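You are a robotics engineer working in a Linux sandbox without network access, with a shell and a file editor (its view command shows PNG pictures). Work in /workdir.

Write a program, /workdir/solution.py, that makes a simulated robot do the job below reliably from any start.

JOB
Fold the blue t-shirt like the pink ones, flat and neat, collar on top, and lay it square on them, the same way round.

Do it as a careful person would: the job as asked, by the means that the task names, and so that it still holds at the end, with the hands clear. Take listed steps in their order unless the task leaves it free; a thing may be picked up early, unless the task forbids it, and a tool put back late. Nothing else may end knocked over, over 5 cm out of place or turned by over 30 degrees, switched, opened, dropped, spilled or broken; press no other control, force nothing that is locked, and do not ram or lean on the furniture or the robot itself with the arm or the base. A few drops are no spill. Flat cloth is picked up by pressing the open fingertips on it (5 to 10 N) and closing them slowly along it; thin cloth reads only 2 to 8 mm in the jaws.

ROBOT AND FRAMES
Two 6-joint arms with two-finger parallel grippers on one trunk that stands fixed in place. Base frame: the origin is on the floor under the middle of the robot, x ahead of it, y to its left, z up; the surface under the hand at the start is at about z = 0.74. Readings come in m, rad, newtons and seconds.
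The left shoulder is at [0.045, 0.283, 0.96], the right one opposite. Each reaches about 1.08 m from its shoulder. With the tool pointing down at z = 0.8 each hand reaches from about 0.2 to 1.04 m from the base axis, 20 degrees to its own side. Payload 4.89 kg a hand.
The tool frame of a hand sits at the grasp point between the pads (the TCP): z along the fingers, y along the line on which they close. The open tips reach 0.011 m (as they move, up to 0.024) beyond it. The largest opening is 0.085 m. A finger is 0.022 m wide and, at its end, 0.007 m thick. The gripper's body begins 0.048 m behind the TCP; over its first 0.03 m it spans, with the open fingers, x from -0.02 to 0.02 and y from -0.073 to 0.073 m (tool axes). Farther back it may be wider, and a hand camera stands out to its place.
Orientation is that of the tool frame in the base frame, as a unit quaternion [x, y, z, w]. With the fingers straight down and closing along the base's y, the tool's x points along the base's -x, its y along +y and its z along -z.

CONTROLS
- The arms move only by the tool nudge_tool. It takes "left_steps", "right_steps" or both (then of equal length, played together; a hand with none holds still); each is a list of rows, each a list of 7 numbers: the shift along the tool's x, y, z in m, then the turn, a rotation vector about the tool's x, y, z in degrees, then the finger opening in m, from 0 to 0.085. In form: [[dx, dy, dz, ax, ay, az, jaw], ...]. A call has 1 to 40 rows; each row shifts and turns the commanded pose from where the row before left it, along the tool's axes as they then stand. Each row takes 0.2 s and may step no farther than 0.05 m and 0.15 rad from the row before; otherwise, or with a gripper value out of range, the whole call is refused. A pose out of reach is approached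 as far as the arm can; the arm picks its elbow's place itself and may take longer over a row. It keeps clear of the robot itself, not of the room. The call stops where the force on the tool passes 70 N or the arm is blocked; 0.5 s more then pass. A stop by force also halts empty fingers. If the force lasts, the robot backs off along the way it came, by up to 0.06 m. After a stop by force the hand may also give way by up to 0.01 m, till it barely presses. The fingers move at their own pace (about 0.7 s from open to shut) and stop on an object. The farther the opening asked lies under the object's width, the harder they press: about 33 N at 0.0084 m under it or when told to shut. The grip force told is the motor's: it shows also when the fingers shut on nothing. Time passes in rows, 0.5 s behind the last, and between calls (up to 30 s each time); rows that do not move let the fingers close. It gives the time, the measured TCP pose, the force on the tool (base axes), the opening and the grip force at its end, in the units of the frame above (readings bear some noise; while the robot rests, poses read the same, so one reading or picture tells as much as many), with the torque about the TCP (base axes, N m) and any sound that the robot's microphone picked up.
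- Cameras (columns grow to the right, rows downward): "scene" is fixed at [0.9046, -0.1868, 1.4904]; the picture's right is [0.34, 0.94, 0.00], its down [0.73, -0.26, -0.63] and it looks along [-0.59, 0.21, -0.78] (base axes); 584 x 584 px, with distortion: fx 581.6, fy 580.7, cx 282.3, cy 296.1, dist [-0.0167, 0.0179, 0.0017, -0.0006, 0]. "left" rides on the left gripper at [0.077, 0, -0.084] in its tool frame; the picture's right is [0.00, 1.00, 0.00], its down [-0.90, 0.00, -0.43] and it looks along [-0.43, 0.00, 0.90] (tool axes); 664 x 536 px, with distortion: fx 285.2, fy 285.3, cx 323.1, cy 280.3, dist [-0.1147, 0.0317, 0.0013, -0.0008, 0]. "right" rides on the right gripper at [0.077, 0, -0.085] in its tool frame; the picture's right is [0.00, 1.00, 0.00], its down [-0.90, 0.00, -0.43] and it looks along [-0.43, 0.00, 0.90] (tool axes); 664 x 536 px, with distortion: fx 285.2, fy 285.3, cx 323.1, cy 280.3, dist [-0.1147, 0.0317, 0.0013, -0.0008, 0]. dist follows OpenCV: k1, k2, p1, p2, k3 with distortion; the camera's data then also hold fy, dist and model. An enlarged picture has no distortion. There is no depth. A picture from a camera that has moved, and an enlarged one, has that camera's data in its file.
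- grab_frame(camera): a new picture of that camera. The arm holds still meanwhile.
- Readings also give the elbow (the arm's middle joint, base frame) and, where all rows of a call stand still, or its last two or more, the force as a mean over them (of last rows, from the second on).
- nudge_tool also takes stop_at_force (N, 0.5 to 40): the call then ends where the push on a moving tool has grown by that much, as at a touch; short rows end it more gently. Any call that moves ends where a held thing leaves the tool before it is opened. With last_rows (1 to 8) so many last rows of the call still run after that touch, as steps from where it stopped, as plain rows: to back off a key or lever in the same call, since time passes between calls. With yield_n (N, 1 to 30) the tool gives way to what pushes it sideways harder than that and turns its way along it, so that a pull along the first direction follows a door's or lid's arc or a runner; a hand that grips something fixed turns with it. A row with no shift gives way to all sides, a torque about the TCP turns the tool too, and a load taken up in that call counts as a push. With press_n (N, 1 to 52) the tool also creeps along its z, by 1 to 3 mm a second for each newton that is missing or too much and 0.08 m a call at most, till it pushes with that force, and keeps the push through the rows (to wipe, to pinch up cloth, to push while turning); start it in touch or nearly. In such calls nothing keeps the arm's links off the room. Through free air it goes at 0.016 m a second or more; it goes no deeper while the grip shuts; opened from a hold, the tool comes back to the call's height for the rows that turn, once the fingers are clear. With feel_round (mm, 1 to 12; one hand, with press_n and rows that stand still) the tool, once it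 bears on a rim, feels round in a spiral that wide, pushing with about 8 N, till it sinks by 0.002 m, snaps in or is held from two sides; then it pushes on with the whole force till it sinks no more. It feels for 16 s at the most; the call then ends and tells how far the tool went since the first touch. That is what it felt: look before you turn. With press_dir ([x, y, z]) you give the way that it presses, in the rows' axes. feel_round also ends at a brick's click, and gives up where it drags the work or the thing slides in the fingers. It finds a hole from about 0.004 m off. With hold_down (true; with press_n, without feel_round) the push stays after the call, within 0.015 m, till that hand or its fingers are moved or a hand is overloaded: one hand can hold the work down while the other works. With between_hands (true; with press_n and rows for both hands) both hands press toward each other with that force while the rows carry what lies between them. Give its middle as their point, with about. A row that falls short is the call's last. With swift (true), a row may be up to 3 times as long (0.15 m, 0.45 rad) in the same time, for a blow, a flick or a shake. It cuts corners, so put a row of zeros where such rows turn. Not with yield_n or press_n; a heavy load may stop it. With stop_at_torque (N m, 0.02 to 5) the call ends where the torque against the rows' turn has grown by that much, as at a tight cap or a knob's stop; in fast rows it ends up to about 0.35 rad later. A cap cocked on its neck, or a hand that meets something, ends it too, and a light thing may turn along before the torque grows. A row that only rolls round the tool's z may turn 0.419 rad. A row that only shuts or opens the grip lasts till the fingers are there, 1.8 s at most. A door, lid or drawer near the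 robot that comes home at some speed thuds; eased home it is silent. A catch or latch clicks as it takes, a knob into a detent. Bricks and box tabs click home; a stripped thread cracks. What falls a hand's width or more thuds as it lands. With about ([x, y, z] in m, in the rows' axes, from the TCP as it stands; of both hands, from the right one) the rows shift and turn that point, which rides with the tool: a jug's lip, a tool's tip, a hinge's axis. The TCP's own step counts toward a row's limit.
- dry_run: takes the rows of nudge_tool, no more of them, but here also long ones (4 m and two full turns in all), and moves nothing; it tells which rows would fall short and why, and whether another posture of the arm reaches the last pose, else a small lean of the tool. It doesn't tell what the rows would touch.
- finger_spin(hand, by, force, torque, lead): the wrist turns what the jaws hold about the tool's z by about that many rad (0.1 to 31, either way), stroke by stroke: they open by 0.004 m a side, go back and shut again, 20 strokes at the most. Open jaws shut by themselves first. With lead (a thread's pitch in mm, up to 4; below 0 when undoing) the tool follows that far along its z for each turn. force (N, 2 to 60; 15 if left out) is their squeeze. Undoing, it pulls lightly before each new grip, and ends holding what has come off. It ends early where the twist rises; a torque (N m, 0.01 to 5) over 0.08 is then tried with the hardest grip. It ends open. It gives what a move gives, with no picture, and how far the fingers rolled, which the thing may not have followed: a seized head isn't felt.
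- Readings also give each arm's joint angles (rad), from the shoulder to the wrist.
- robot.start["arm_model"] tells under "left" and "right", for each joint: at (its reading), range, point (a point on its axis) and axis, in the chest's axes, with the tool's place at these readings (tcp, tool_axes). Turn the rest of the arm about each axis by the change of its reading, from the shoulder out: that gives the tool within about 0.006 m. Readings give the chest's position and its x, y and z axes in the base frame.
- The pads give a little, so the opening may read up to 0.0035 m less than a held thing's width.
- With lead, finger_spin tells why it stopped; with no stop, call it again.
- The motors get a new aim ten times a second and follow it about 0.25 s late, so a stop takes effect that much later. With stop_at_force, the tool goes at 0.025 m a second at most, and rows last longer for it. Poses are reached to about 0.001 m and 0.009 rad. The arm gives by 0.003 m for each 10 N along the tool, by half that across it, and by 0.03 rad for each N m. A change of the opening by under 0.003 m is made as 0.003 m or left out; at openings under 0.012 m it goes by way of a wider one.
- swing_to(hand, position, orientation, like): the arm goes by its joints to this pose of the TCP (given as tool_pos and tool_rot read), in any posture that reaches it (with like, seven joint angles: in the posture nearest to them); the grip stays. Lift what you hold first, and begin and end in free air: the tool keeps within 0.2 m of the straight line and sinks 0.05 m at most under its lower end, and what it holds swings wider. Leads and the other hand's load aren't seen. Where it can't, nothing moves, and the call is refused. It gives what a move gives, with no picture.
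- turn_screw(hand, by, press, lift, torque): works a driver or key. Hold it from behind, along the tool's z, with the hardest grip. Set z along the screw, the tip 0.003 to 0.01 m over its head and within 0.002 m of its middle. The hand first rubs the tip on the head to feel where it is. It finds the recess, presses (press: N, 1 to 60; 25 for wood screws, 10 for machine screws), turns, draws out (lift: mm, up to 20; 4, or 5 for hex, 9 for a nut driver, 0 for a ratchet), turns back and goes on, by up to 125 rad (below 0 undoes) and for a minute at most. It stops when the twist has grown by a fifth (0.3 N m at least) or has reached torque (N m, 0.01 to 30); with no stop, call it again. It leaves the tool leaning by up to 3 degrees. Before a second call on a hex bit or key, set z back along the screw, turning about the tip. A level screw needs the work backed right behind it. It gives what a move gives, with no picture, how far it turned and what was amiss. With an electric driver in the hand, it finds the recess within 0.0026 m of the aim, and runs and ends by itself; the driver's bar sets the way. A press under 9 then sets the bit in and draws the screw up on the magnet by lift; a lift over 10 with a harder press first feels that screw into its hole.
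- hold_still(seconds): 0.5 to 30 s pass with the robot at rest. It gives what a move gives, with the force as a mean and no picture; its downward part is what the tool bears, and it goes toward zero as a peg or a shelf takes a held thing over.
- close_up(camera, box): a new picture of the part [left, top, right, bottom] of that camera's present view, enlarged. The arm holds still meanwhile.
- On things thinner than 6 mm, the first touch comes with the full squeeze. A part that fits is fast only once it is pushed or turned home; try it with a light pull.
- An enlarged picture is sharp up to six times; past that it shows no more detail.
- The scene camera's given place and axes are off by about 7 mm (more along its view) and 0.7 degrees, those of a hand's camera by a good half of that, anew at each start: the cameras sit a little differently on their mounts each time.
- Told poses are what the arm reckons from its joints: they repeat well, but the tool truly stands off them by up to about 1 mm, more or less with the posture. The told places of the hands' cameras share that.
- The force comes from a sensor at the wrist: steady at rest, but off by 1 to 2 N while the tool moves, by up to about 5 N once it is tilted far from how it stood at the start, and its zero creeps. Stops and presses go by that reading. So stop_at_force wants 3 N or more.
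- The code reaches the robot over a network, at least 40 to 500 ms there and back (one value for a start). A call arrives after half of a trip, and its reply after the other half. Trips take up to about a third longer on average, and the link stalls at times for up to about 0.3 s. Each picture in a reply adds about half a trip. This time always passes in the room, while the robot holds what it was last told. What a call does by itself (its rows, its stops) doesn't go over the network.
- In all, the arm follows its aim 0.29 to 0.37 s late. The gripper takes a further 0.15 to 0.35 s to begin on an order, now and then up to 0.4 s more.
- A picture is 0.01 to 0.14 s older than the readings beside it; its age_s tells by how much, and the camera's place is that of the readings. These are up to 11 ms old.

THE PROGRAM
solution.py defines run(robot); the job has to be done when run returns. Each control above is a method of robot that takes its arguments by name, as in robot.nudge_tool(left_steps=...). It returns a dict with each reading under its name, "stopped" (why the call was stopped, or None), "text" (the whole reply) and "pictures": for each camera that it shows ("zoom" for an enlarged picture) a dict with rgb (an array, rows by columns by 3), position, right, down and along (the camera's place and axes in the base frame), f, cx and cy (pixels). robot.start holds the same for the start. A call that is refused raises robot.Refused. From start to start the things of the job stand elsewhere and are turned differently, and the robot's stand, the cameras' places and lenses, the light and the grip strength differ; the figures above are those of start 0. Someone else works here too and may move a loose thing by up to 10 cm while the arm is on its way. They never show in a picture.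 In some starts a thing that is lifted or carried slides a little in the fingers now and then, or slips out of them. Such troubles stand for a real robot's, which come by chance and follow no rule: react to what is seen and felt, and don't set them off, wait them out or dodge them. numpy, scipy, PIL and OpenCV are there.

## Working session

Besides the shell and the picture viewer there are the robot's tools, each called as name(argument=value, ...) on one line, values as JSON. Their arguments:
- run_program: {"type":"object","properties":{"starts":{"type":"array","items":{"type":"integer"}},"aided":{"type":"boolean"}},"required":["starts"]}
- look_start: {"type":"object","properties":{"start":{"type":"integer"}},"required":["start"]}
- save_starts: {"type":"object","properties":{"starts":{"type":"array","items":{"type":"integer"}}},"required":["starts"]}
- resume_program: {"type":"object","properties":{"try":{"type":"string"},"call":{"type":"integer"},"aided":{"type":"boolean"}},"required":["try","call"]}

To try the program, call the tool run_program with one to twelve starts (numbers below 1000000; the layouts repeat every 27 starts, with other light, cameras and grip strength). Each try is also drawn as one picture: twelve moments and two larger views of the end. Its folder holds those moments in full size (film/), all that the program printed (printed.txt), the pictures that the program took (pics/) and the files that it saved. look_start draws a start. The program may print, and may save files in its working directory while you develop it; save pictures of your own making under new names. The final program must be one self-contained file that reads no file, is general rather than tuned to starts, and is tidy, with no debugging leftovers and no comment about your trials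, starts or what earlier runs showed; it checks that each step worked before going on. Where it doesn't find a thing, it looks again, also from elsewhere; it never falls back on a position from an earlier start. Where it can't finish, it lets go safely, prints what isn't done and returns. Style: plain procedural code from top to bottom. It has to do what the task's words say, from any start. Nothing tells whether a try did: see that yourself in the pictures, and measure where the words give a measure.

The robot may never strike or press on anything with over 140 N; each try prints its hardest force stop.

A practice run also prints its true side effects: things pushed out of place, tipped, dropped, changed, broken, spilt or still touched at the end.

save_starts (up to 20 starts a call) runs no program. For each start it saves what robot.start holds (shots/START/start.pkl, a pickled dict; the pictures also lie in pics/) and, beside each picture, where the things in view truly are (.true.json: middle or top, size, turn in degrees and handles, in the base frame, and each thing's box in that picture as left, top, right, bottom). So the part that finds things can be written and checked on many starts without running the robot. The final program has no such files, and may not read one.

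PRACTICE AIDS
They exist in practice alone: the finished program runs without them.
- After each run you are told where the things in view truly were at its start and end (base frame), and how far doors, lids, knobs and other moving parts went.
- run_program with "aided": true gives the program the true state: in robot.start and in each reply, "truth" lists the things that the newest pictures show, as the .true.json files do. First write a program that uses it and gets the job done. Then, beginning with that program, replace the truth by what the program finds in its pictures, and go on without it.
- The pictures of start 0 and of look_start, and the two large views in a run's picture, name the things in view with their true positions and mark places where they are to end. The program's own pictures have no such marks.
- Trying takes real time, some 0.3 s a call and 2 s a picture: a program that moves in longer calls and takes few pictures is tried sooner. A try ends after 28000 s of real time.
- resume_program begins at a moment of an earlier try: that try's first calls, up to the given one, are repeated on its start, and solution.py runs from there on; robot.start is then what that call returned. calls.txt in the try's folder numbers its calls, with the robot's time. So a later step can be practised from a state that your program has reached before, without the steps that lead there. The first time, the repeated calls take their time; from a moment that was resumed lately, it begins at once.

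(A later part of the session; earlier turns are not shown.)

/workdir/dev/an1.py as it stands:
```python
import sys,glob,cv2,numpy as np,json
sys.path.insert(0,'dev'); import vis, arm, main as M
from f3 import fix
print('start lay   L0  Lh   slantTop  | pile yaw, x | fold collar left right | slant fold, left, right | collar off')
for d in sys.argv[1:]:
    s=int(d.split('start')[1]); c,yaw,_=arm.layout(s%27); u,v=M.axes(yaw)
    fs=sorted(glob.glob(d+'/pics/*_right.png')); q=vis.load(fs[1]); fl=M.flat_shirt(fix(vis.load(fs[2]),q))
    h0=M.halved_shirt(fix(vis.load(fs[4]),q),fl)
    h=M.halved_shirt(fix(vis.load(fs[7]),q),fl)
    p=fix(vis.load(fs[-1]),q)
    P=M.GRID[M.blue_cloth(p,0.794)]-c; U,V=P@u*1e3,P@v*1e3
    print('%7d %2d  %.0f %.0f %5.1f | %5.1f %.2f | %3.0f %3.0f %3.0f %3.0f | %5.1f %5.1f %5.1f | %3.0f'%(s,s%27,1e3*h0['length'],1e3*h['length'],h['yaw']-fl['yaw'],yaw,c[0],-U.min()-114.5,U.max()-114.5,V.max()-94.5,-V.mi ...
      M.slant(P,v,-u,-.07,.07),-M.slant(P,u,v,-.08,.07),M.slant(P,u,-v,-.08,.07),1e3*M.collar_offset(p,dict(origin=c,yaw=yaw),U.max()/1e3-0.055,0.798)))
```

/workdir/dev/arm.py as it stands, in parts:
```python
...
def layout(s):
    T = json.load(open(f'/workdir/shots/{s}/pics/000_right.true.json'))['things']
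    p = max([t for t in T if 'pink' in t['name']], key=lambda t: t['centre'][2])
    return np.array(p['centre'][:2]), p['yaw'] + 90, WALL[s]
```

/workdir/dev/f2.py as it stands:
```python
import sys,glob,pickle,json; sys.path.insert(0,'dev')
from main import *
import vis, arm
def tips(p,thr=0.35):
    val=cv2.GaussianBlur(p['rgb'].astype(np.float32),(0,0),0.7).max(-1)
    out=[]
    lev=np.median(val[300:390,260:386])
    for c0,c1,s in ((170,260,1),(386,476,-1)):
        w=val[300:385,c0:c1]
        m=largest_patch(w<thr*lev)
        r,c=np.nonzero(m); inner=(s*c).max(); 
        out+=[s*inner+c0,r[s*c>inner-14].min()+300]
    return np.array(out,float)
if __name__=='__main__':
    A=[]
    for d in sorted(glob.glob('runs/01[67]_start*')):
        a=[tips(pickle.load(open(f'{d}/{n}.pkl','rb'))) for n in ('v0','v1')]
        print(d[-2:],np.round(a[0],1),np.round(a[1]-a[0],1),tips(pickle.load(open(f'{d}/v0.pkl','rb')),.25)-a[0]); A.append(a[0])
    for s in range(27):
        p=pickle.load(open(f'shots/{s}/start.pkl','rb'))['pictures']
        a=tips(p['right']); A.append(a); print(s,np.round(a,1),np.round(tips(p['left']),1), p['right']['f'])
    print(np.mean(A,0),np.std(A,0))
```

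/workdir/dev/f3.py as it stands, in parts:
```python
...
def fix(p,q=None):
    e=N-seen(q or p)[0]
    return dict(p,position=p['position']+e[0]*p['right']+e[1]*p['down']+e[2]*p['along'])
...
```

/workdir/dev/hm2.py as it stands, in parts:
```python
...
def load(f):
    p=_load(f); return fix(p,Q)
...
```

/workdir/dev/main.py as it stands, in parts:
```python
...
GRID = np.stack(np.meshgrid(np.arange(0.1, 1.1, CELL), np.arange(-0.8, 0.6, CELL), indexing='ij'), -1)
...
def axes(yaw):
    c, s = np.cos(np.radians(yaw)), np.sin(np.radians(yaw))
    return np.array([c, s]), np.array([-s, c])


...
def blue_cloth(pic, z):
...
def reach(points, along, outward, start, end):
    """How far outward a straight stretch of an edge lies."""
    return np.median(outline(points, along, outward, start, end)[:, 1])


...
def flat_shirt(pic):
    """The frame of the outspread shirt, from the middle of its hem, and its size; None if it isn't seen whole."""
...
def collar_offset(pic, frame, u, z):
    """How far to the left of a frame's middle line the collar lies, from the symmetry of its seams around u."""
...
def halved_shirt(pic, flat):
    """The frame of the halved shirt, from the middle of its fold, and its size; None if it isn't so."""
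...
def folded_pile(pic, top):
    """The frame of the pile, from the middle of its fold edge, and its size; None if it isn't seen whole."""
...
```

View /workdir/dev/z.png

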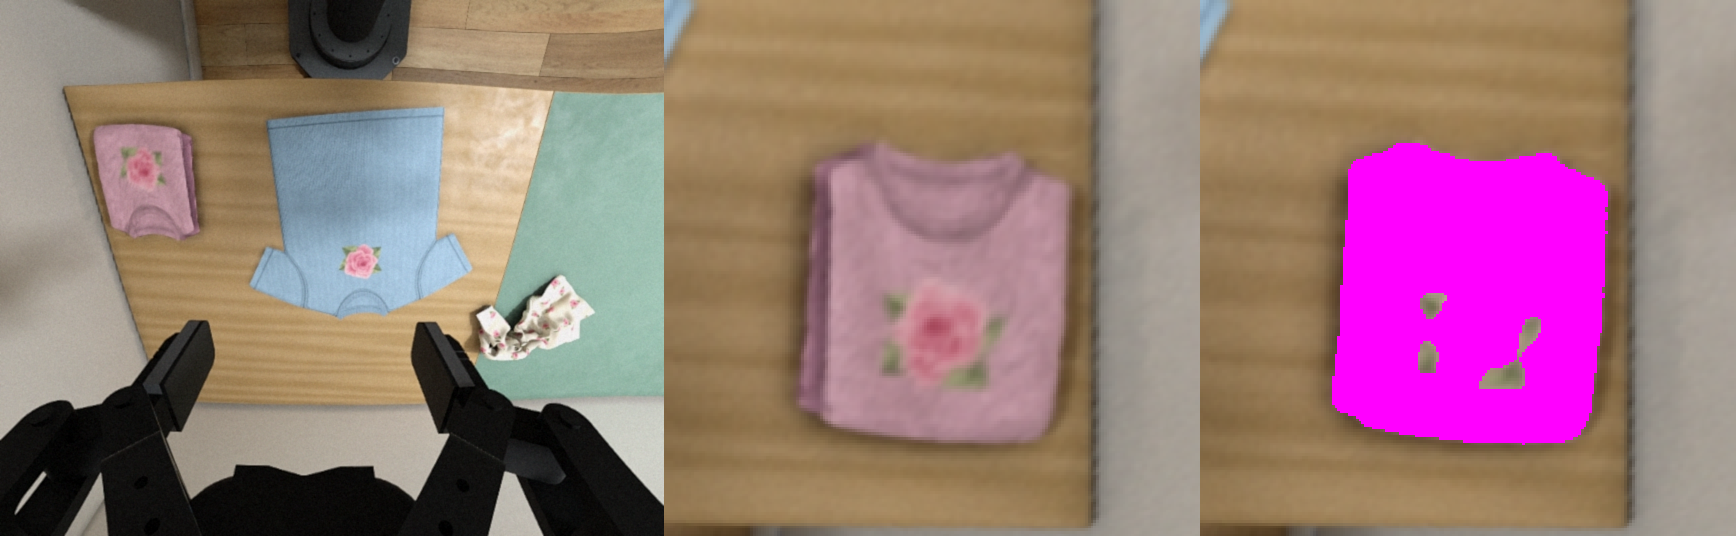

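run_program(starts=[594021,621022,648024,700001,733337,777773,812345,845679,888881,912347,955553,999983])

```text
start 594021: the program ran to its end; ended at 131 s after 71 calls; force stops 0; side effects: none; picture: runs/039_start594021/film.png
truly, at the start (base frame, m): blue t-shirt middle [0.663, -0.01, 0.742], its own corners (two of the hem, then the upper outer ends) [[0.408, 0.118, 0.742], [0.461, -0.211, 0.742], [0.816, -0.241, 0.743], [0.736, 0.257, 0.743]], the middle of its top edge [0.863, 0.022, 0.742], 100% lying open; folded pink t-shirt middle [0.525, -0.383, 0.771], turned -100.0 degrees; folded pink t-shirt middle [0.535, -0.385, 0.75], turned -103.0 degrees; floral cloth middle [0.894, 0.425, 0.766], its own corners [[0.937, 0.38, 0.74], [0.847, 0.286, 0.758], [0.762, 0.505, 0.74], [0.909, 0.607, 0.74]], 29% lying open
truly, at the end (base frame, m): blue t-shirt middle [0.511, -0.38, 0.793], its own corners (two of the hem, then the upper outer ends) [[0.622, -0.369, 0.783], [0.594, -0.402, 0.783], [0.541, -0.335, 0.782], [0.53, -0.427, 0.791]], the middle of its top edge [0.624, -0.405, 0.789], 28% lying open; folded pink t-shirt middle [0.525, -0.383, 0.771], turned -100.0 degrees; folded pink t-shirt middle [0.535, -0.385, 0.75], turned -103.0 degrees
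The blue shirt lies folded on the pile.

start 621022: the program ran to its end; ended at 130 s after 71 calls; force stops 0; side effects: none; picture: runs/039_start621022/film.png
truly, at the start (base frame, m): blue t-shirt middle [0.572, -0.042, 0.742], its own corners (two of the hem, then the upper outer ends) [[0.319, 0.089, 0.742], [0.367, -0.241, 0.742], [0.722, -0.275, 0.743], [0.649, 0.224, 0.743]], the middle of its top edge [0.773, -0.012, 0.742], 100% lying open; folded pink t-shirt middle [0.472, -0.361, 0.771], turned -98.0 degrees; folded pink t-shirt middle [0.482, -0.365, 0.75], turned -100.0 degrees
truly, at the end (base frame, m): blue t-shirt middle [0.464, -0.363, 0.793], its own corners (two of the hem, then the upper outer ends) [[0.56, -0.361, 0.784], [0.543, -0.385, 0.783], [0.492, -0.32, 0.783], [0.499, -0.406, 0.791]], the middle of its top edge [0.579, -0.375, 0.783], 28% lying open; folded pink t-shirt middle [0.472, -0.361, 0.771], turned -98.0 degrees; folded pink t-shirt middle [0.482, -0.365, 0.75], turned -100.0 degrees
The blue shirt lies folded on the pile.

start 648024: the program ran to its end; ended at 135 s after 71 calls; force stops 0; side effects: none; picture: runs/039_start648024/film.png
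truly, at the start (base frame, m): blue t-shirt middle [0.643, -0.037, 0.742], its own corners (two of the hem, then the upper outer ends) [[0.392, 0.099, 0.742], [0.435, -0.232, 0.742], [0.789, -0.273, 0.743], [0.725, 0.228, 0.743]], the middle of its top edge [0.844, -0.011, 0.742], 100% lying open; folded pink t-shirt middle [0.53, -0.405, 0.771], turned -83.0 degrees; folded pink t-shirt middle [0.542, -0.396, 0.75], turned -86.0 degrees
truly, at the end (base frame, m): blue t-shirt middle [0.521, -0.405, 0.794], its own corners (two of the hem, then the upper outer ends) [[0.608, -0.374, 0.786], [0.599, -0.407, 0.785], [0.545, -0.347, 0.782], [0.571, -0.445, 0.791]], the middle of its top edge [0.641, -0.399, 0.783], 29% lying open; folded pink t-shirt middle [0.53, -0.405, 0.771], turned -83.0 degrees; folded pink t-shirt middle [0.542, -0.396, 0.75], turned -86.0 degrees
The blue shirt lies folded on the pile.

start 700001: the program ran to its end; ended at 143 s after 71 calls; force stops 0; side effects: none; picture: runs/039_start700001/film.png
truly, at the start (base frame, m): blue t-shirt middle [0.504, -0.129, 0.742], its own corners (two of the hem, then the upper outer ends) [[0.242, -0.017, 0.742], [0.314, -0.342, 0.742], [0.671, -0.351, 0.743], [0.561, 0.142, 0.743]], the middle of its top edge [0.702, -0.086, 0.742], 100% lying open; folded pink t-shirt middle [0.506, -0.532, 0.771], turned -96.0 degrees; folded pink t-shirt middle [0.516, -0.536, 0.75], turned -99.0 degrees; floral cloth middle [0.744, 0.325, 0.766], its own corners [[0.787, 0.281, 0.74], [0.697, 0.187, 0.758], [0.612, 0.405, 0.74], [0.759, 0.507, 0.74]], 29% lying open
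truly, at the end (base frame, m): blue t-shirt middle [0.495, -0.529, 0.792], its own corners (two of the hem, then the upper outer ends) [[0.606, -0.519, 0.784], [0.58, -0.547, 0.783], [0.518, -0.481, 0.783], [0.52, -0.58, 0.791]], the middle of its top edge [0.608, -0.544, 0.788], 29% lying open; folded pink t-shirt middle [0.506, -0.533, 0.771], turned -96.0 degrees; folded pink t-shirt middle [0.516, -0.536, 0.75], turned -99.0 degrees; floral cloth middle [0.744, 0.325, 0.766], its own corners [[0.787, 0.281, 0.74], [0.697, 0.187, 0.758], [0.612, 0.405, 0.74], [0.759, 0.507, 0.74]], 29% lying open
The blue shirt lies folded on the pile.

start 733337: the program ran to its end; ended at 143 s after 71 calls; force stops 0; side effects: none; picture: runs/039_start733337/film.png
truly, at the start (base frame, m): blue t-shirt middle [0.615, -0.019, 0.742], its own corners (two of the hem, then the upper outer ends) [[0.37, 0.126, 0.742], [0.399, -0.205, 0.742], [0.751, -0.261, 0.743], [0.707, 0.242, 0.743]], the middle of its top edge [0.817, -0.001, 0.742], 100% lying open; folded pink t-shirt middle [0.525, -0.381, 0.771], turned -59.0 degrees; folded pink t-shirt middle [0.531, -0.376, 0.75], turned -62.0 degrees
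truly, at the end (base frame, m): blue t-shirt middle [0.517, -0.383, 0.793], its own corners (two of the hem, then the upper outer ends) [[0.591, -0.31, 0.783], [0.6, -0.368, 0.783], [0.515, -0.33, 0.783], [0.575, -0.399, 0.793]], the middle of its top edge [0.613, -0.325, 0.786], 29% lying open; folded pink t-shirt middle [0.525, -0.381, 0.771], turned -59.0 degrees; folded pink t-shirt middle [0.531, -0.376, 0.75], turned -62.0 degrees
The blue shirt lies folded on the pile.

start 777773: the program ran to its end; ended at 144 s after 71 calls; force stops 0; side effects: none; picture: runs/039_start777773/film.png
truly, at the start (base frame, m): blue t-shirt middle [0.631, -0.022, 0.742], its own corners (two of the hem, then the upper outer ends) [[0.386, 0.124, 0.742], [0.414, -0.208, 0.742], [0.767, -0.264, 0.743], [0.724, 0.239, 0.743]], the middle of its top edge [0.833, -0.005, 0.742], 100% lying open; folded pink t-shirt middle [0.51, -0.353, 0.771], turned -99.0 degrees; folded pink t-shirt middle [0.52, -0.356, 0.75], turned -101.0 degrees
truly, at the end (base frame, m): blue t-shirt middle [0.5, -0.349, 0.793], its own corners (two of the hem, then the upper outer ends) [[0.601, -0.336, 0.783], [0.577, -0.358, 0.783], [0.535, -0.298, 0.782], [0.527, -0.396, 0.791]], the middle of its top edge [0.618, -0.374, 0.783], 29% lying open; folded pink t-shirt middle [0.51, -0.353, 0.771], turned -99.0 degrees; folded pink t-shirt middle [0.52, -0.356, 0.75], turned -101.0 degrees
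The blue shirt lies folded on the pile.

start 812345: the program ran to its end; ended at 135 s after 71 calls; force stops 0; side effects: none; picture: runs/039_start812345/film.png
truly, at the start (base frame, m): blue t-shirt middle [0.665, -0.038, 0.742], its own corners (two of the hem, then the upper outer ends) [[0.412, 0.094, 0.742], [0.46, -0.236, 0.742], [0.815, -0.271, 0.743], [0.743, 0.228, 0.743]], the middle of its top edge [0.866, -0.009, 0.742], 100% lying open; folded pink t-shirt middle [0.625, -0.438, 0.771], turned -95.0 degrees; folded pink t-shirt middle [0.635, -0.44, 0.75], turned -97.0 degrees; floral cloth middle [0.894, 0.425, 0.766], its own corners [[0.937, 0.381, 0.74], [0.847, 0.287, 0.758], [0.762, 0.505, 0.74], [0.909, 0.607, 0.74]], 29% lying open
truly, at the end (base frame, m): blue t-shirt middle [0.614, -0.443, 0.793], its own corners (two of the hem, then the upper outer ends) [[0.721, -0.429, 0.783], [0.697, -0.463, 0.783], [0.635, -0.402, 0.783], [0.639, -0.491, 0.791]], the middle of its top edge [0.729, -0.446, 0.786], 29% lying open; folded pink t-shirt middle [0.625, -0.438, 0.771], turned -95.0 degrees; folded pink t-shirt middle [0.635, -0.44, 0.75], turned -97.0 degrees
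The blue shirt lies folded on the pile.

start 845679: the program ran to its end; ended at 131 s after 71 calls; force stops 0; side effects: none; picture: runs/039_start845679/film.png
truly, at the start (base frame, m): blue t-shirt middle [0.635, -0.069, 0.742], its own corners (two of the hem, then the upper outer ends) [[0.376, 0.05, 0.742], [0.44, -0.277, 0.742], [0.797, -0.294, 0.743], [0.699, 0.201, 0.743]], the middle of its top edge [0.834, -0.029, 0.742], 100% lying open; folded pink t-shirt middle [0.499, -0.472, 0.771], turned -82.0 degrees; folded pink t-shirt middle [0.511, -0.461, 0.75], turned -84.0 degrees; floral cloth middle [0.844, 0.375, 0.766], its own corners [[0.887, 0.33, 0.74], [0.797, 0.236, 0.758], [0.712, 0.455, 0.74], [0.859, 0.557, 0.74]], 29% lying open
truly, at the end (base frame, m): blue t-shirt middle [0.488, -0.474, 0.792], its own corners (two of the hem, then the upper outer ends) [[0.592, -0.431, 0.783], [0.584, -0.481, 0.783], [0.504, -0.429, 0.783], [0.521, -0.518, 0.791]], the middle of its top edge [0.601, -0.457, 0.787], 29% lying open
The blue shirt lies folded on the pile.

start 888881: the program ran to its end; ended at 133 s after 71 calls; force stops 0; side effects: none; picture: runs/039_start888881/film.png
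truly, at the start (base frame, m): blue t-shirt middle [0.64, -0.028, 0.742], its own corners (two of the hem, then the upper outer ends) [[0.386, 0.102, 0.742], [0.436, -0.227, 0.742], [0.791, -0.26, 0.743], [0.715, 0.238, 0.743]], the middle of its top edge [0.841, 0.002, 0.742], 100% lying open; floral cloth middle [0.844, 0.425, 0.766], its own corners [[0.887, 0.38, 0.74], [0.797, 0.286, 0.758], [0.712, 0.505, 0.74], [0.859, 0.607, 0.74]], 29% lying open; folded pink t-shirt middle [0.52, -0.418, 0.771], turned -78.0 degrees; folded pink t-shirt middle [0.531, -0.406, 0.75], turned -80.0 degrees
truly, at the end (base frame, m): blue t-shirt middle [0.507, -0.421, 0.792], its own corners (two of the hem, then the upper outer ends) [[0.604, -0.363, 0.783], [0.581, -0.412, 0.783], [0.516, -0.37, 0.783], [0.547, -0.455, 0.791]], the middle of its top edge [0.624, -0.4, 0.783], 30% lying open; folded pink t-shirt middle [0.52, -0.418, 0.771], turned -78.0 degrees; folded pink t-shirt middle [0.531, -0.406, 0.75], turned -80.0 degrees
The blue shirt lies folded on the pile.

start 912347: the program ran to its end; ended at 136 s after 71 calls; force stops 0; side effects: none; picture: runs/039_start912347/film.png
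truly, at the start (base frame, m): blue t-shirt middle [0.615, -0.019, 0.742], its own corners (two of the hem, then the upper outer ends) [[0.37, 0.126, 0.742], [0.399, -0.205, 0.742], [0.751, -0.261, 0.743], [0.707, 0.242, 0.743]], the middle of its top edge [0.817, -0.002, 0.742], 100% lying open; folded pink t-shirt middle [0.525, -0.381, 0.771], turned -59.0 degrees; folded pink t-shirt middle [0.53, -0.376, 0.75], turned -62.0 degrees
truly, at the end (base frame, m): blue t-shirt middle [0.516, -0.386, 0.793], its own corners (two of the hem, then the upper outer ends) [[0.587, -0.302, 0.784], [0.598, -0.362, 0.783], [0.509, -0.353, 0.782], [0.566, -0.407, 0.791]], the middle of its top edge [0.616, -0.324, 0.792], 30% lying open; folded pink t-shirt middle [0.525, -0.381, 0.771], turned -59.0 degrees; folded pink t-shirt middle [0.53, -0.376, 0.75], turned -62.0 degrees
The blue shirt lies folded on the pile.

start 955553: the program ran to its end; ended at 150 s after 71 calls; force stops 0; side effects: none; picture: runs/039_start955553/film.png
truly, at the start (base frame, m): blue t-shirt middle [0.665, -0.038, 0.742], its own corners (two of the hem, then the upper outer ends) [[0.412, 0.094, 0.742], [0.46, -0.236, 0.742], [0.815, -0.271, 0.743], [0.743, 0.228, 0.743]], the middle of its top edge [0.866, -0.009, 0.742], 100% lying open; folded pink t-shirt middle [0.625, -0.438, 0.771], turned -95.0 degrees; folded pink t-shirt middle [0.635, -0.44, 0.75], turned -97.0 degrees; floral cloth middle [0.894, 0.425, 0.766], its own corners [[0.937, 0.381, 0.74], [0.847, 0.287, 0.758], [0.762, 0.505, 0.74], [0.909, 0.607, 0.74]], 29% lying open
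truly, at the end (base frame, m): blue t-shirt middle [0.616, -0.442, 0.793], its own corners (two of the hem, then the upper outer ends) [[0.716, -0.43, 0.783], [0.699, -0.457, 0.783], [0.636, -0.398, 0.783], [0.648, -0.491, 0.791]], the middle of its top edge [0.73, -0.446, 0.784], 29% lying open
The blue shirt lies folded on the pile.

start 999983: the program ran to its end; ended at 126 s after 71 calls; force stops 0; side effects: none; picture: runs/039_start999983/film.png
truly, at the start (base frame, m): blue t-shirt middle [0.631, -0.022, 0.742], its own corners (two of the hem, then the upper outer ends) [[0.386, 0.124, 0.742], [0.414, -0.208, 0.742], [0.767, -0.264, 0.743], [0.724, 0.239, 0.743]], the middle of its top edge [0.833, -0.006, 0.742], 100% lying open; folded pink t-shirt middle [0.51, -0.353, 0.771], turned -99.0 degrees; folded pink t-shirt middle [0.519, -0.356, 0.75], turned -101.0 degrees; floral cloth middle [0.844, 0.425, 0.766], its own corners [[0.887, 0.38, 0.74], [0.797, 0.286, 0.758], [0.712, 0.505, 0.74], [0.859, 0.607, 0.74]], 29% lying open
truly, at the end (base frame, m): blue t-shirt middle [0.5, -0.359, 0.793], its own corners (two of the hem, then the upper outer ends) [[0.602, -0.353, 0.783], [0.57, -0.388, 0.783], [0.525, -0.337, 0.782], [0.523, -0.412, 0.791]], the middle of its top edge [0.614, -0.369, 0.783], 29% lying open; folded pink t-shirt middle [0.51, -0.353, 0.771], turned -99.0 degrees; folded pink t-shirt middle [0.519, -0.356, 0.75], turned -101.0 degrees
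The blue shirt lies folded on the pile.
```

```bash
cd /workdir; python3 dev/ends2.py runs/039_start{594021,621022,648024,700001,733337,777773,812345,845679,888881,912347,955553,999983}; OMP_NUM_THREADS=1 python3 dev/an1.py runs/039_start*; cmp solution.py dev/main.py && echo installed
```

```text
594021 beyond: fold 8 collar 2 left 4 right 1 size 239x194 collar off -3
621022 beyond: fold -1 collar 3 left -1 right 5 size 231x193 collar off -1
648024 beyond: fold 11 collar 2 left 2 right 1 size 242x191 collar off -6
700001 beyond: fold 4 collar 3 left 7 right -0 size 236x195 collar off -2
733337 beyond: fold 2 collar -1 left 8 right -0 size 230x197 collar off 2
777773 beyond: fold 9 collar 4 left 5 right -3 size 242x191 collar off -3
812345 beyond: fold 6 collar 0 left -3 right 10 size 235x196 collar off 1
845679 beyond: fold -0 collar 3 left 4 right 5 size 231x198 collar off 2
888881 beyond: fold 13 collar 1 left 4 right 2 size 243x195 collar off -4
912347 beyond: fold 6 collar 7 left 4 right 7 size 242x200 collar off 1
955553 beyond: fold -2 collar 0 left 2 right 7 size 227x198 collar off 2
999983 beyond: fold 3 collar 2 left -7 right 16 size 234x199 collar off 2
start lay   L0  Lh   slantTop  | pile yaw, x | fold collar left right | slant fold, left, right | collar off
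 594021 21  231 234  -1.6 | -10.0 0.53 |   8   2   4   1 |  -3.5   1.7   2.1 |  -3
 621022 22  235 239   0.7 |  -8.0 0.47 |  -1   3  -1   5 |  -0.4  -0.1  -0.4 |  -1
 648024 24  242 243  -0.7 |   7.0 0.53 |  11   2   2   1 |  -4.5  -1.1   2.7 |  -6
 700001 26  233 233  -0.5 |  -6.0 0.51 |   4   3   7  -0 |  -4.7   1.7   1.6 |  -2
 733337 17  232 236   1.5 |  31.0 0.53 |   2  -1   8  -0 |  -2.2  -1.4   1.6 |   2
 777773 11  239 241   1.0 |  -9.0 0.51 |   9   4   5  -3 |  -5.3  -1.2  -0.0 |  -3
 812345 23  232 233  -0.1 |  -5.0 0.62 |   6   0  -3  10 |  -4.0  -1.7  -1.4 |   1
 845679 12  233 234  -1.8 |   8.0 0.50 |  -0   3   4   5 |  -2.4  -0.4   1.8 |   2
 888881 14  237 240  -0.5 |  12.0 0.52 |  13   1   4   2 |  -6.6   0.7   0.2 |  -4
 912347 17  232 234  -0.3 |  31.0 0.53 |   6   7   4   7 |  -3.7   0.3  -1.1 |   1
 955553 23  231 233  -0.6 |  -5.0 0.62 |  -2   0   2   7 |  -1.0  -2.5  -0.7 |   2
 999983 11  234 236   0.0 |  -9.0 0.51 |   3   2  -7  16 |  -2.9   0.2   1.5 |   2
installed
```

View /workdir/dev/m.png

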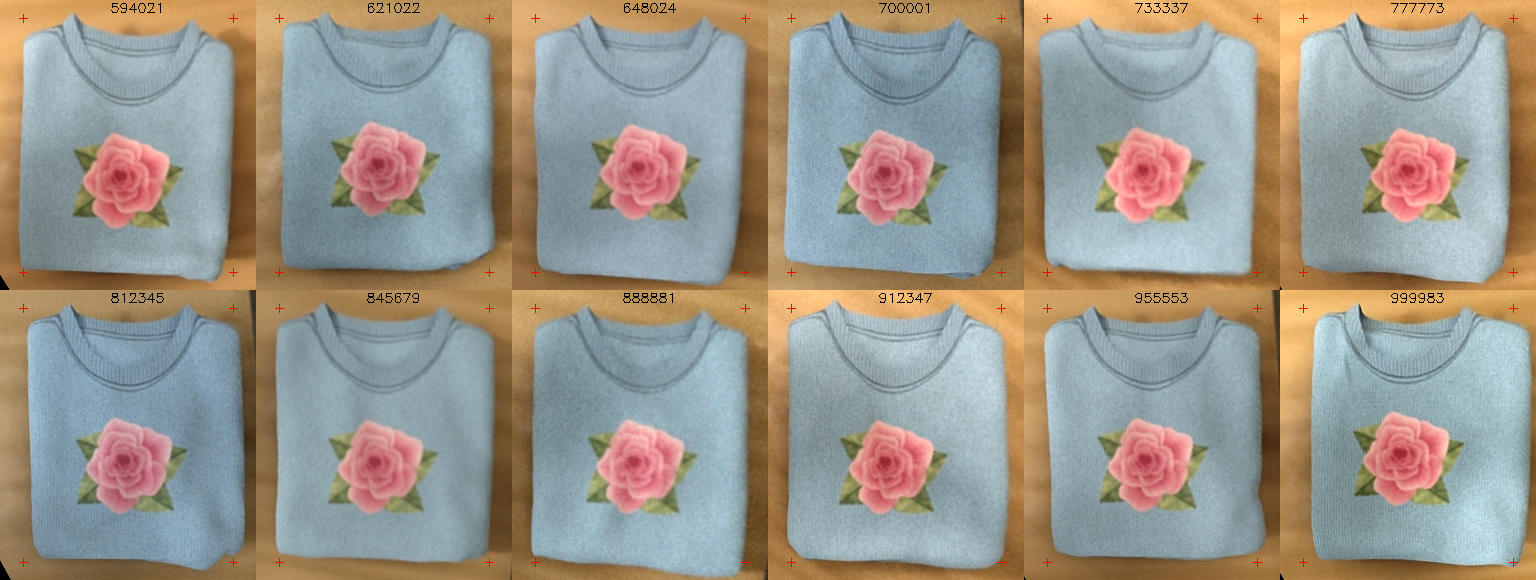

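```bash
cd /workdir; cat > dev/an3.py <<'E'
import sys,glob,cv2,numpy as np,json
sys.path.insert(0,'dev'); import vis, arm, main as M
from f3 import fix
from multiprocessing import Pool
def one(d):
    s=int(d.split('start')[1]); c,yaw,_=arm.layout(s%27); u,v=M.axes(yaw); o=c-u*.1145
    fs=sorted(glob.glob(d+'/pics/*_right.png')); q=vis.load(fs[1]); fl=M.flat_shirt(fix(vis.load(fs[2]),q))
    h=M.halved_shirt(fix(vis.load(fs[7]),q),fl)
    b=M.folded_pile(fix(vis.load(fs[6]),q),0.782); e=b['origin']-o
    p=fix(vis.load(fs[-1]),q)
    P=M.GRID[M.blue_cloth(p,0.794)]-c; U,V=P@u*1e3,P@v*1e3
    L=1e3*M.reach(P,u,v,-.08,.07)-94.5; R=1e3*M.reach(P,u,-v,-.08,.07)-94.5
    # edges of the halved shirt about its chosen middle
    H=M.GRID[h['mask']]-h['origin']; hu,hv=M.axes(h['yaw'])
    hl,hr=(1e3*M.reach(H,hu,k*hv,0.008,0.026) for k in (1,-1))
    return [s,s%27,yaw,c[0]*100,1e3*h['length'],1e3*fl['width'],hl,hr,1e3*e@u,1e3*e@v,b['yaw']-yaw,1e3*b['width'],L,R,(L-R)/2,-U.min()-114.5,U.max()-114.5,1e3*M.collar_offset(p,dict(origin=c,yaw=yaw),U.max()/1e3-0.055,0.798)]
N='start lay yaw x Lh W hl hr pu pv pyaw pw L R mid fold collar coff'.split()
R=np.array(Pool(6).map(one,sys.argv[1:])); np.save('dev/an3.npy',R)
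print(' '.join('%6s'%n for n in N))
for r in R[np.argsort(R[:,14])]: print('%6d '%r[0]+' '.join('%6.1f'%x for x in r[1:]))
print('  mean '+' '.join('%6.1f'%x for x in R.mean(0)[1:])); print('    sd '+' '.join('%6.1f'%x for x in R.std(0)[1:]))
for k in (14,15): print('%6s '%N[k]+' '.join('%6.2f'%np.corrcoef(R[:,i],R[:,k])[0,1] for i in range(1,len(N))))
E
OMP_NUM_THREADS=1 python3 dev/an3.py runs/03[789]_start*
```

```text
 start    lay    yaw      x     Lh      W     hl     hr     pu     pv   pyaw     pw      L      R    mid   fold collar   coff
999983   11.0   -9.0   51.0  236.0  331.4  168.4  162.4    1.9   -2.5   -0.2  179.7   -7.2   14.9  -11.1    3.1    1.8    2.0
324004    4.0   -5.0   50.4  232.2  332.5  168.0  166.0    1.8   -1.0   -0.1  180.5   -8.0    7.3   -7.7    0.9   -0.2   -1.0
812345   23.0   -5.0   62.5  233.1  332.5  166.0  166.0    3.0   -0.1    0.1  179.9   -5.9    8.4   -7.1    5.8    0.5    1.0
540018   18.0   -4.0   53.8  234.4  331.9  165.7  163.7    2.3   -0.6    0.3  179.6   -5.1    6.2   -5.7   -0.0    4.3   -1.0
135086    5.0    4.0   47.0  238.0  332.3  160.2  164.2    1.6    0.7   -0.8  179.9   -6.4    4.1   -5.3    7.3   -1.9   -3.0
 74996   17.0   31.0   52.5  232.1  332.0  166.6  166.6    2.3    1.3   -0.3  182.4   -2.6    7.4   -5.0    0.1    4.9    0.0
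432010   10.0    6.0   53.1  233.3  332.5  167.7  165.7    2.5    1.6   -0.6  181.7   -1.8    7.1   -4.4    1.2    2.9    0.0
 81046   19.0   -9.0   54.2  234.7  332.9  167.1  167.1    3.8    2.1   -0.9  180.6   -4.2    3.8   -4.0   -6.2    5.1    0.0
459011   11.0   -9.0   51.0  233.7  331.9  169.6  165.6    3.2    0.1   -0.0  180.4   -2.8    4.9   -3.9   -2.1    2.8    0.0
 57012   15.0   11.0   62.2  233.8  332.7  167.0  165.0    3.3    3.1   -1.0  181.4   -0.9    6.2   -3.5    1.8    1.9   -1.0
149994    9.0    1.0   44.9  236.6  332.7  171.4  159.4   -0.6   -0.3    0.4  181.5   -1.0    5.8   -3.4   -0.4   -0.3    4.0
 46793    2.0   -7.0   58.3  233.5  332.4  167.6  165.6    2.6   -0.0   -0.1  180.3   -3.6    2.7   -3.1   -0.0    1.0    1.0
 63331   16.0   28.0   50.7  235.9  332.1  171.5  159.5    2.1    1.6   -0.4  183.0    0.7    6.6   -2.9   -0.1   10.8    4.0
351006    6.0   -6.0   53.6  233.1  333.3  165.3  163.3    2.5    2.2   -0.0  180.6    0.8    5.8   -2.5   -0.8   -1.3    2.0
621022   22.0   -8.0   47.2  238.8  332.7  173.2  161.2    1.5    2.2   -0.3  180.3   -2.3    2.4   -2.3   -1.4    3.4   -1.0
162201   12.0    8.0   50.0  234.3  333.0  166.5  166.5    2.2    1.7   -0.3  180.8   -1.4    2.7   -2.1    2.5   -0.1    3.0
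955553   23.0   -5.0   62.5  232.9  331.9  166.6  164.6    3.0    2.7   -0.4  179.3   -1.4    2.4   -1.9   -2.5    0.3    2.0
912347   17.0   31.0   52.5  234.4  332.2  165.8  165.8    1.2    3.1   -0.5  182.5    2.2    5.0   -1.4    5.6    7.0    1.0
513014   14.0   12.0   52.0  238.7  332.6  156.3  172.3    1.2    2.4   -0.3  181.6   -1.1    1.7   -1.4    7.2    3.0   -3.0
567020   20.0    2.0   58.2  233.8  332.2  161.4  169.4    2.6    3.1   -0.6  180.6   -2.6    0.1   -1.3    8.3   -0.6   -6.0
108052   25.0   12.0   37.1  233.3  331.8  162.5  168.5    5.3    4.6   -1.0  182.1    2.5    4.4   -0.9    3.2    2.5   -1.0
270001    1.0   -4.0   49.5  241.4  331.7  160.4  170.4    1.5    0.8   -0.6  179.7   -2.7   -1.6   -0.6   11.2   -2.2   -7.0
 93335   23.0   -5.0   62.5  233.3  332.8  168.9  160.9    1.6    1.3    0.5  179.5    1.5    1.9   -0.2   10.2   -3.5    2.0
845679   12.0    8.0   50.0  234.2  332.6  165.9  165.9    4.7    3.5   -0.5  181.0    2.5    2.8   -0.1   -0.3    2.7    2.0
 40527    0.0  -21.0   57.7  233.8  332.9  168.2  166.2    2.6    2.6   -0.1  180.0    2.5    2.5    0.0   -4.7    4.2    6.0
123335   26.0   -6.0   50.6  233.9  332.0  167.3  165.3    4.1    2.7   -0.6  180.7   -0.3   -0.6    0.2    5.8    1.1   -3.0
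888881   14.0   12.0   52.0  240.3  332.7  162.9  168.9    0.4    2.6   -0.3  182.1    2.2    1.3    0.4   13.3    0.7   -4.0
405008    8.0    5.0   54.0  233.5  332.1  167.1  165.1    3.6    4.2   -0.8  180.2    1.6    0.7    0.5   -2.1    1.1    4.0
486013   13.0   -8.0   50.2  233.9  333.1  168.1  166.1    2.2    1.8    0.1  180.1    0.8   -1.2    1.0    6.4    1.3    0.0
648024   24.0    7.0   53.0  243.0  332.6  168.5  162.5   -1.1    4.2   -0.5  181.1   -0.8   -3.2    1.2   10.5    2.4   -6.0
378007    7.0  -14.0   53.8  233.3  333.2  163.5  165.5    5.0    2.1   -0.2  180.0    2.1   -1.4    1.7   -5.6    4.1    3.0
594021   21.0  -10.0   52.5  233.7  333.0  167.0  163.0    1.1    4.9   -0.7  180.3    2.4   -1.8    2.1    8.0    1.9   -3.0
297003    3.0  -13.0   54.5  238.9  331.9  160.4  166.4   -0.3    1.6   -0.2  179.4    0.1   -4.6    2.3   12.9   -1.5  -10.0
733337   17.0   31.0   52.5  235.8  332.5  174.7  160.7    1.6    5.0   -0.4  182.6    3.6   -1.6    2.6    2.2   -0.9    2.0
700001   26.0   -6.0   50.6  233.3  331.8  167.3  165.3    2.2    3.8   -0.8  180.4    3.3   -3.2    3.2    4.4    3.1   -2.0
777773   11.0   -9.0   51.0  241.3  332.8  160.7  166.7   -0.4    2.7   -0.1  180.2    3.0   -4.0    3.5    9.1    3.9   -3.0
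  mean   14.0    1.3   52.8  235.3  332.4  166.3  165.2    2.2    2.0   -0.3  180.7   -0.8    2.7   -1.8    3.2    1.8   -0.4
    sd    7.5   13.0    5.0    2.8    0.5    3.8    2.8    1.5    1.7    0.4    1.0    3.1    4.1    3.2    5.1    2.7    3.4
   mid   0.12  -0.03  -0.05   0.27   0.27  -0.14   0.10  -0.14   0.77  -0.20   0.04   0.86  -0.92   1.00   0.31  -0.04  -0.24
  fold   0.14   0.09  -0.03   0.56  -0.12  -0.46   0.25  -0.58   0.11  -0.01  -0.04   0.11  -0.40   0.31   1.00  -0.40  -0.74
```

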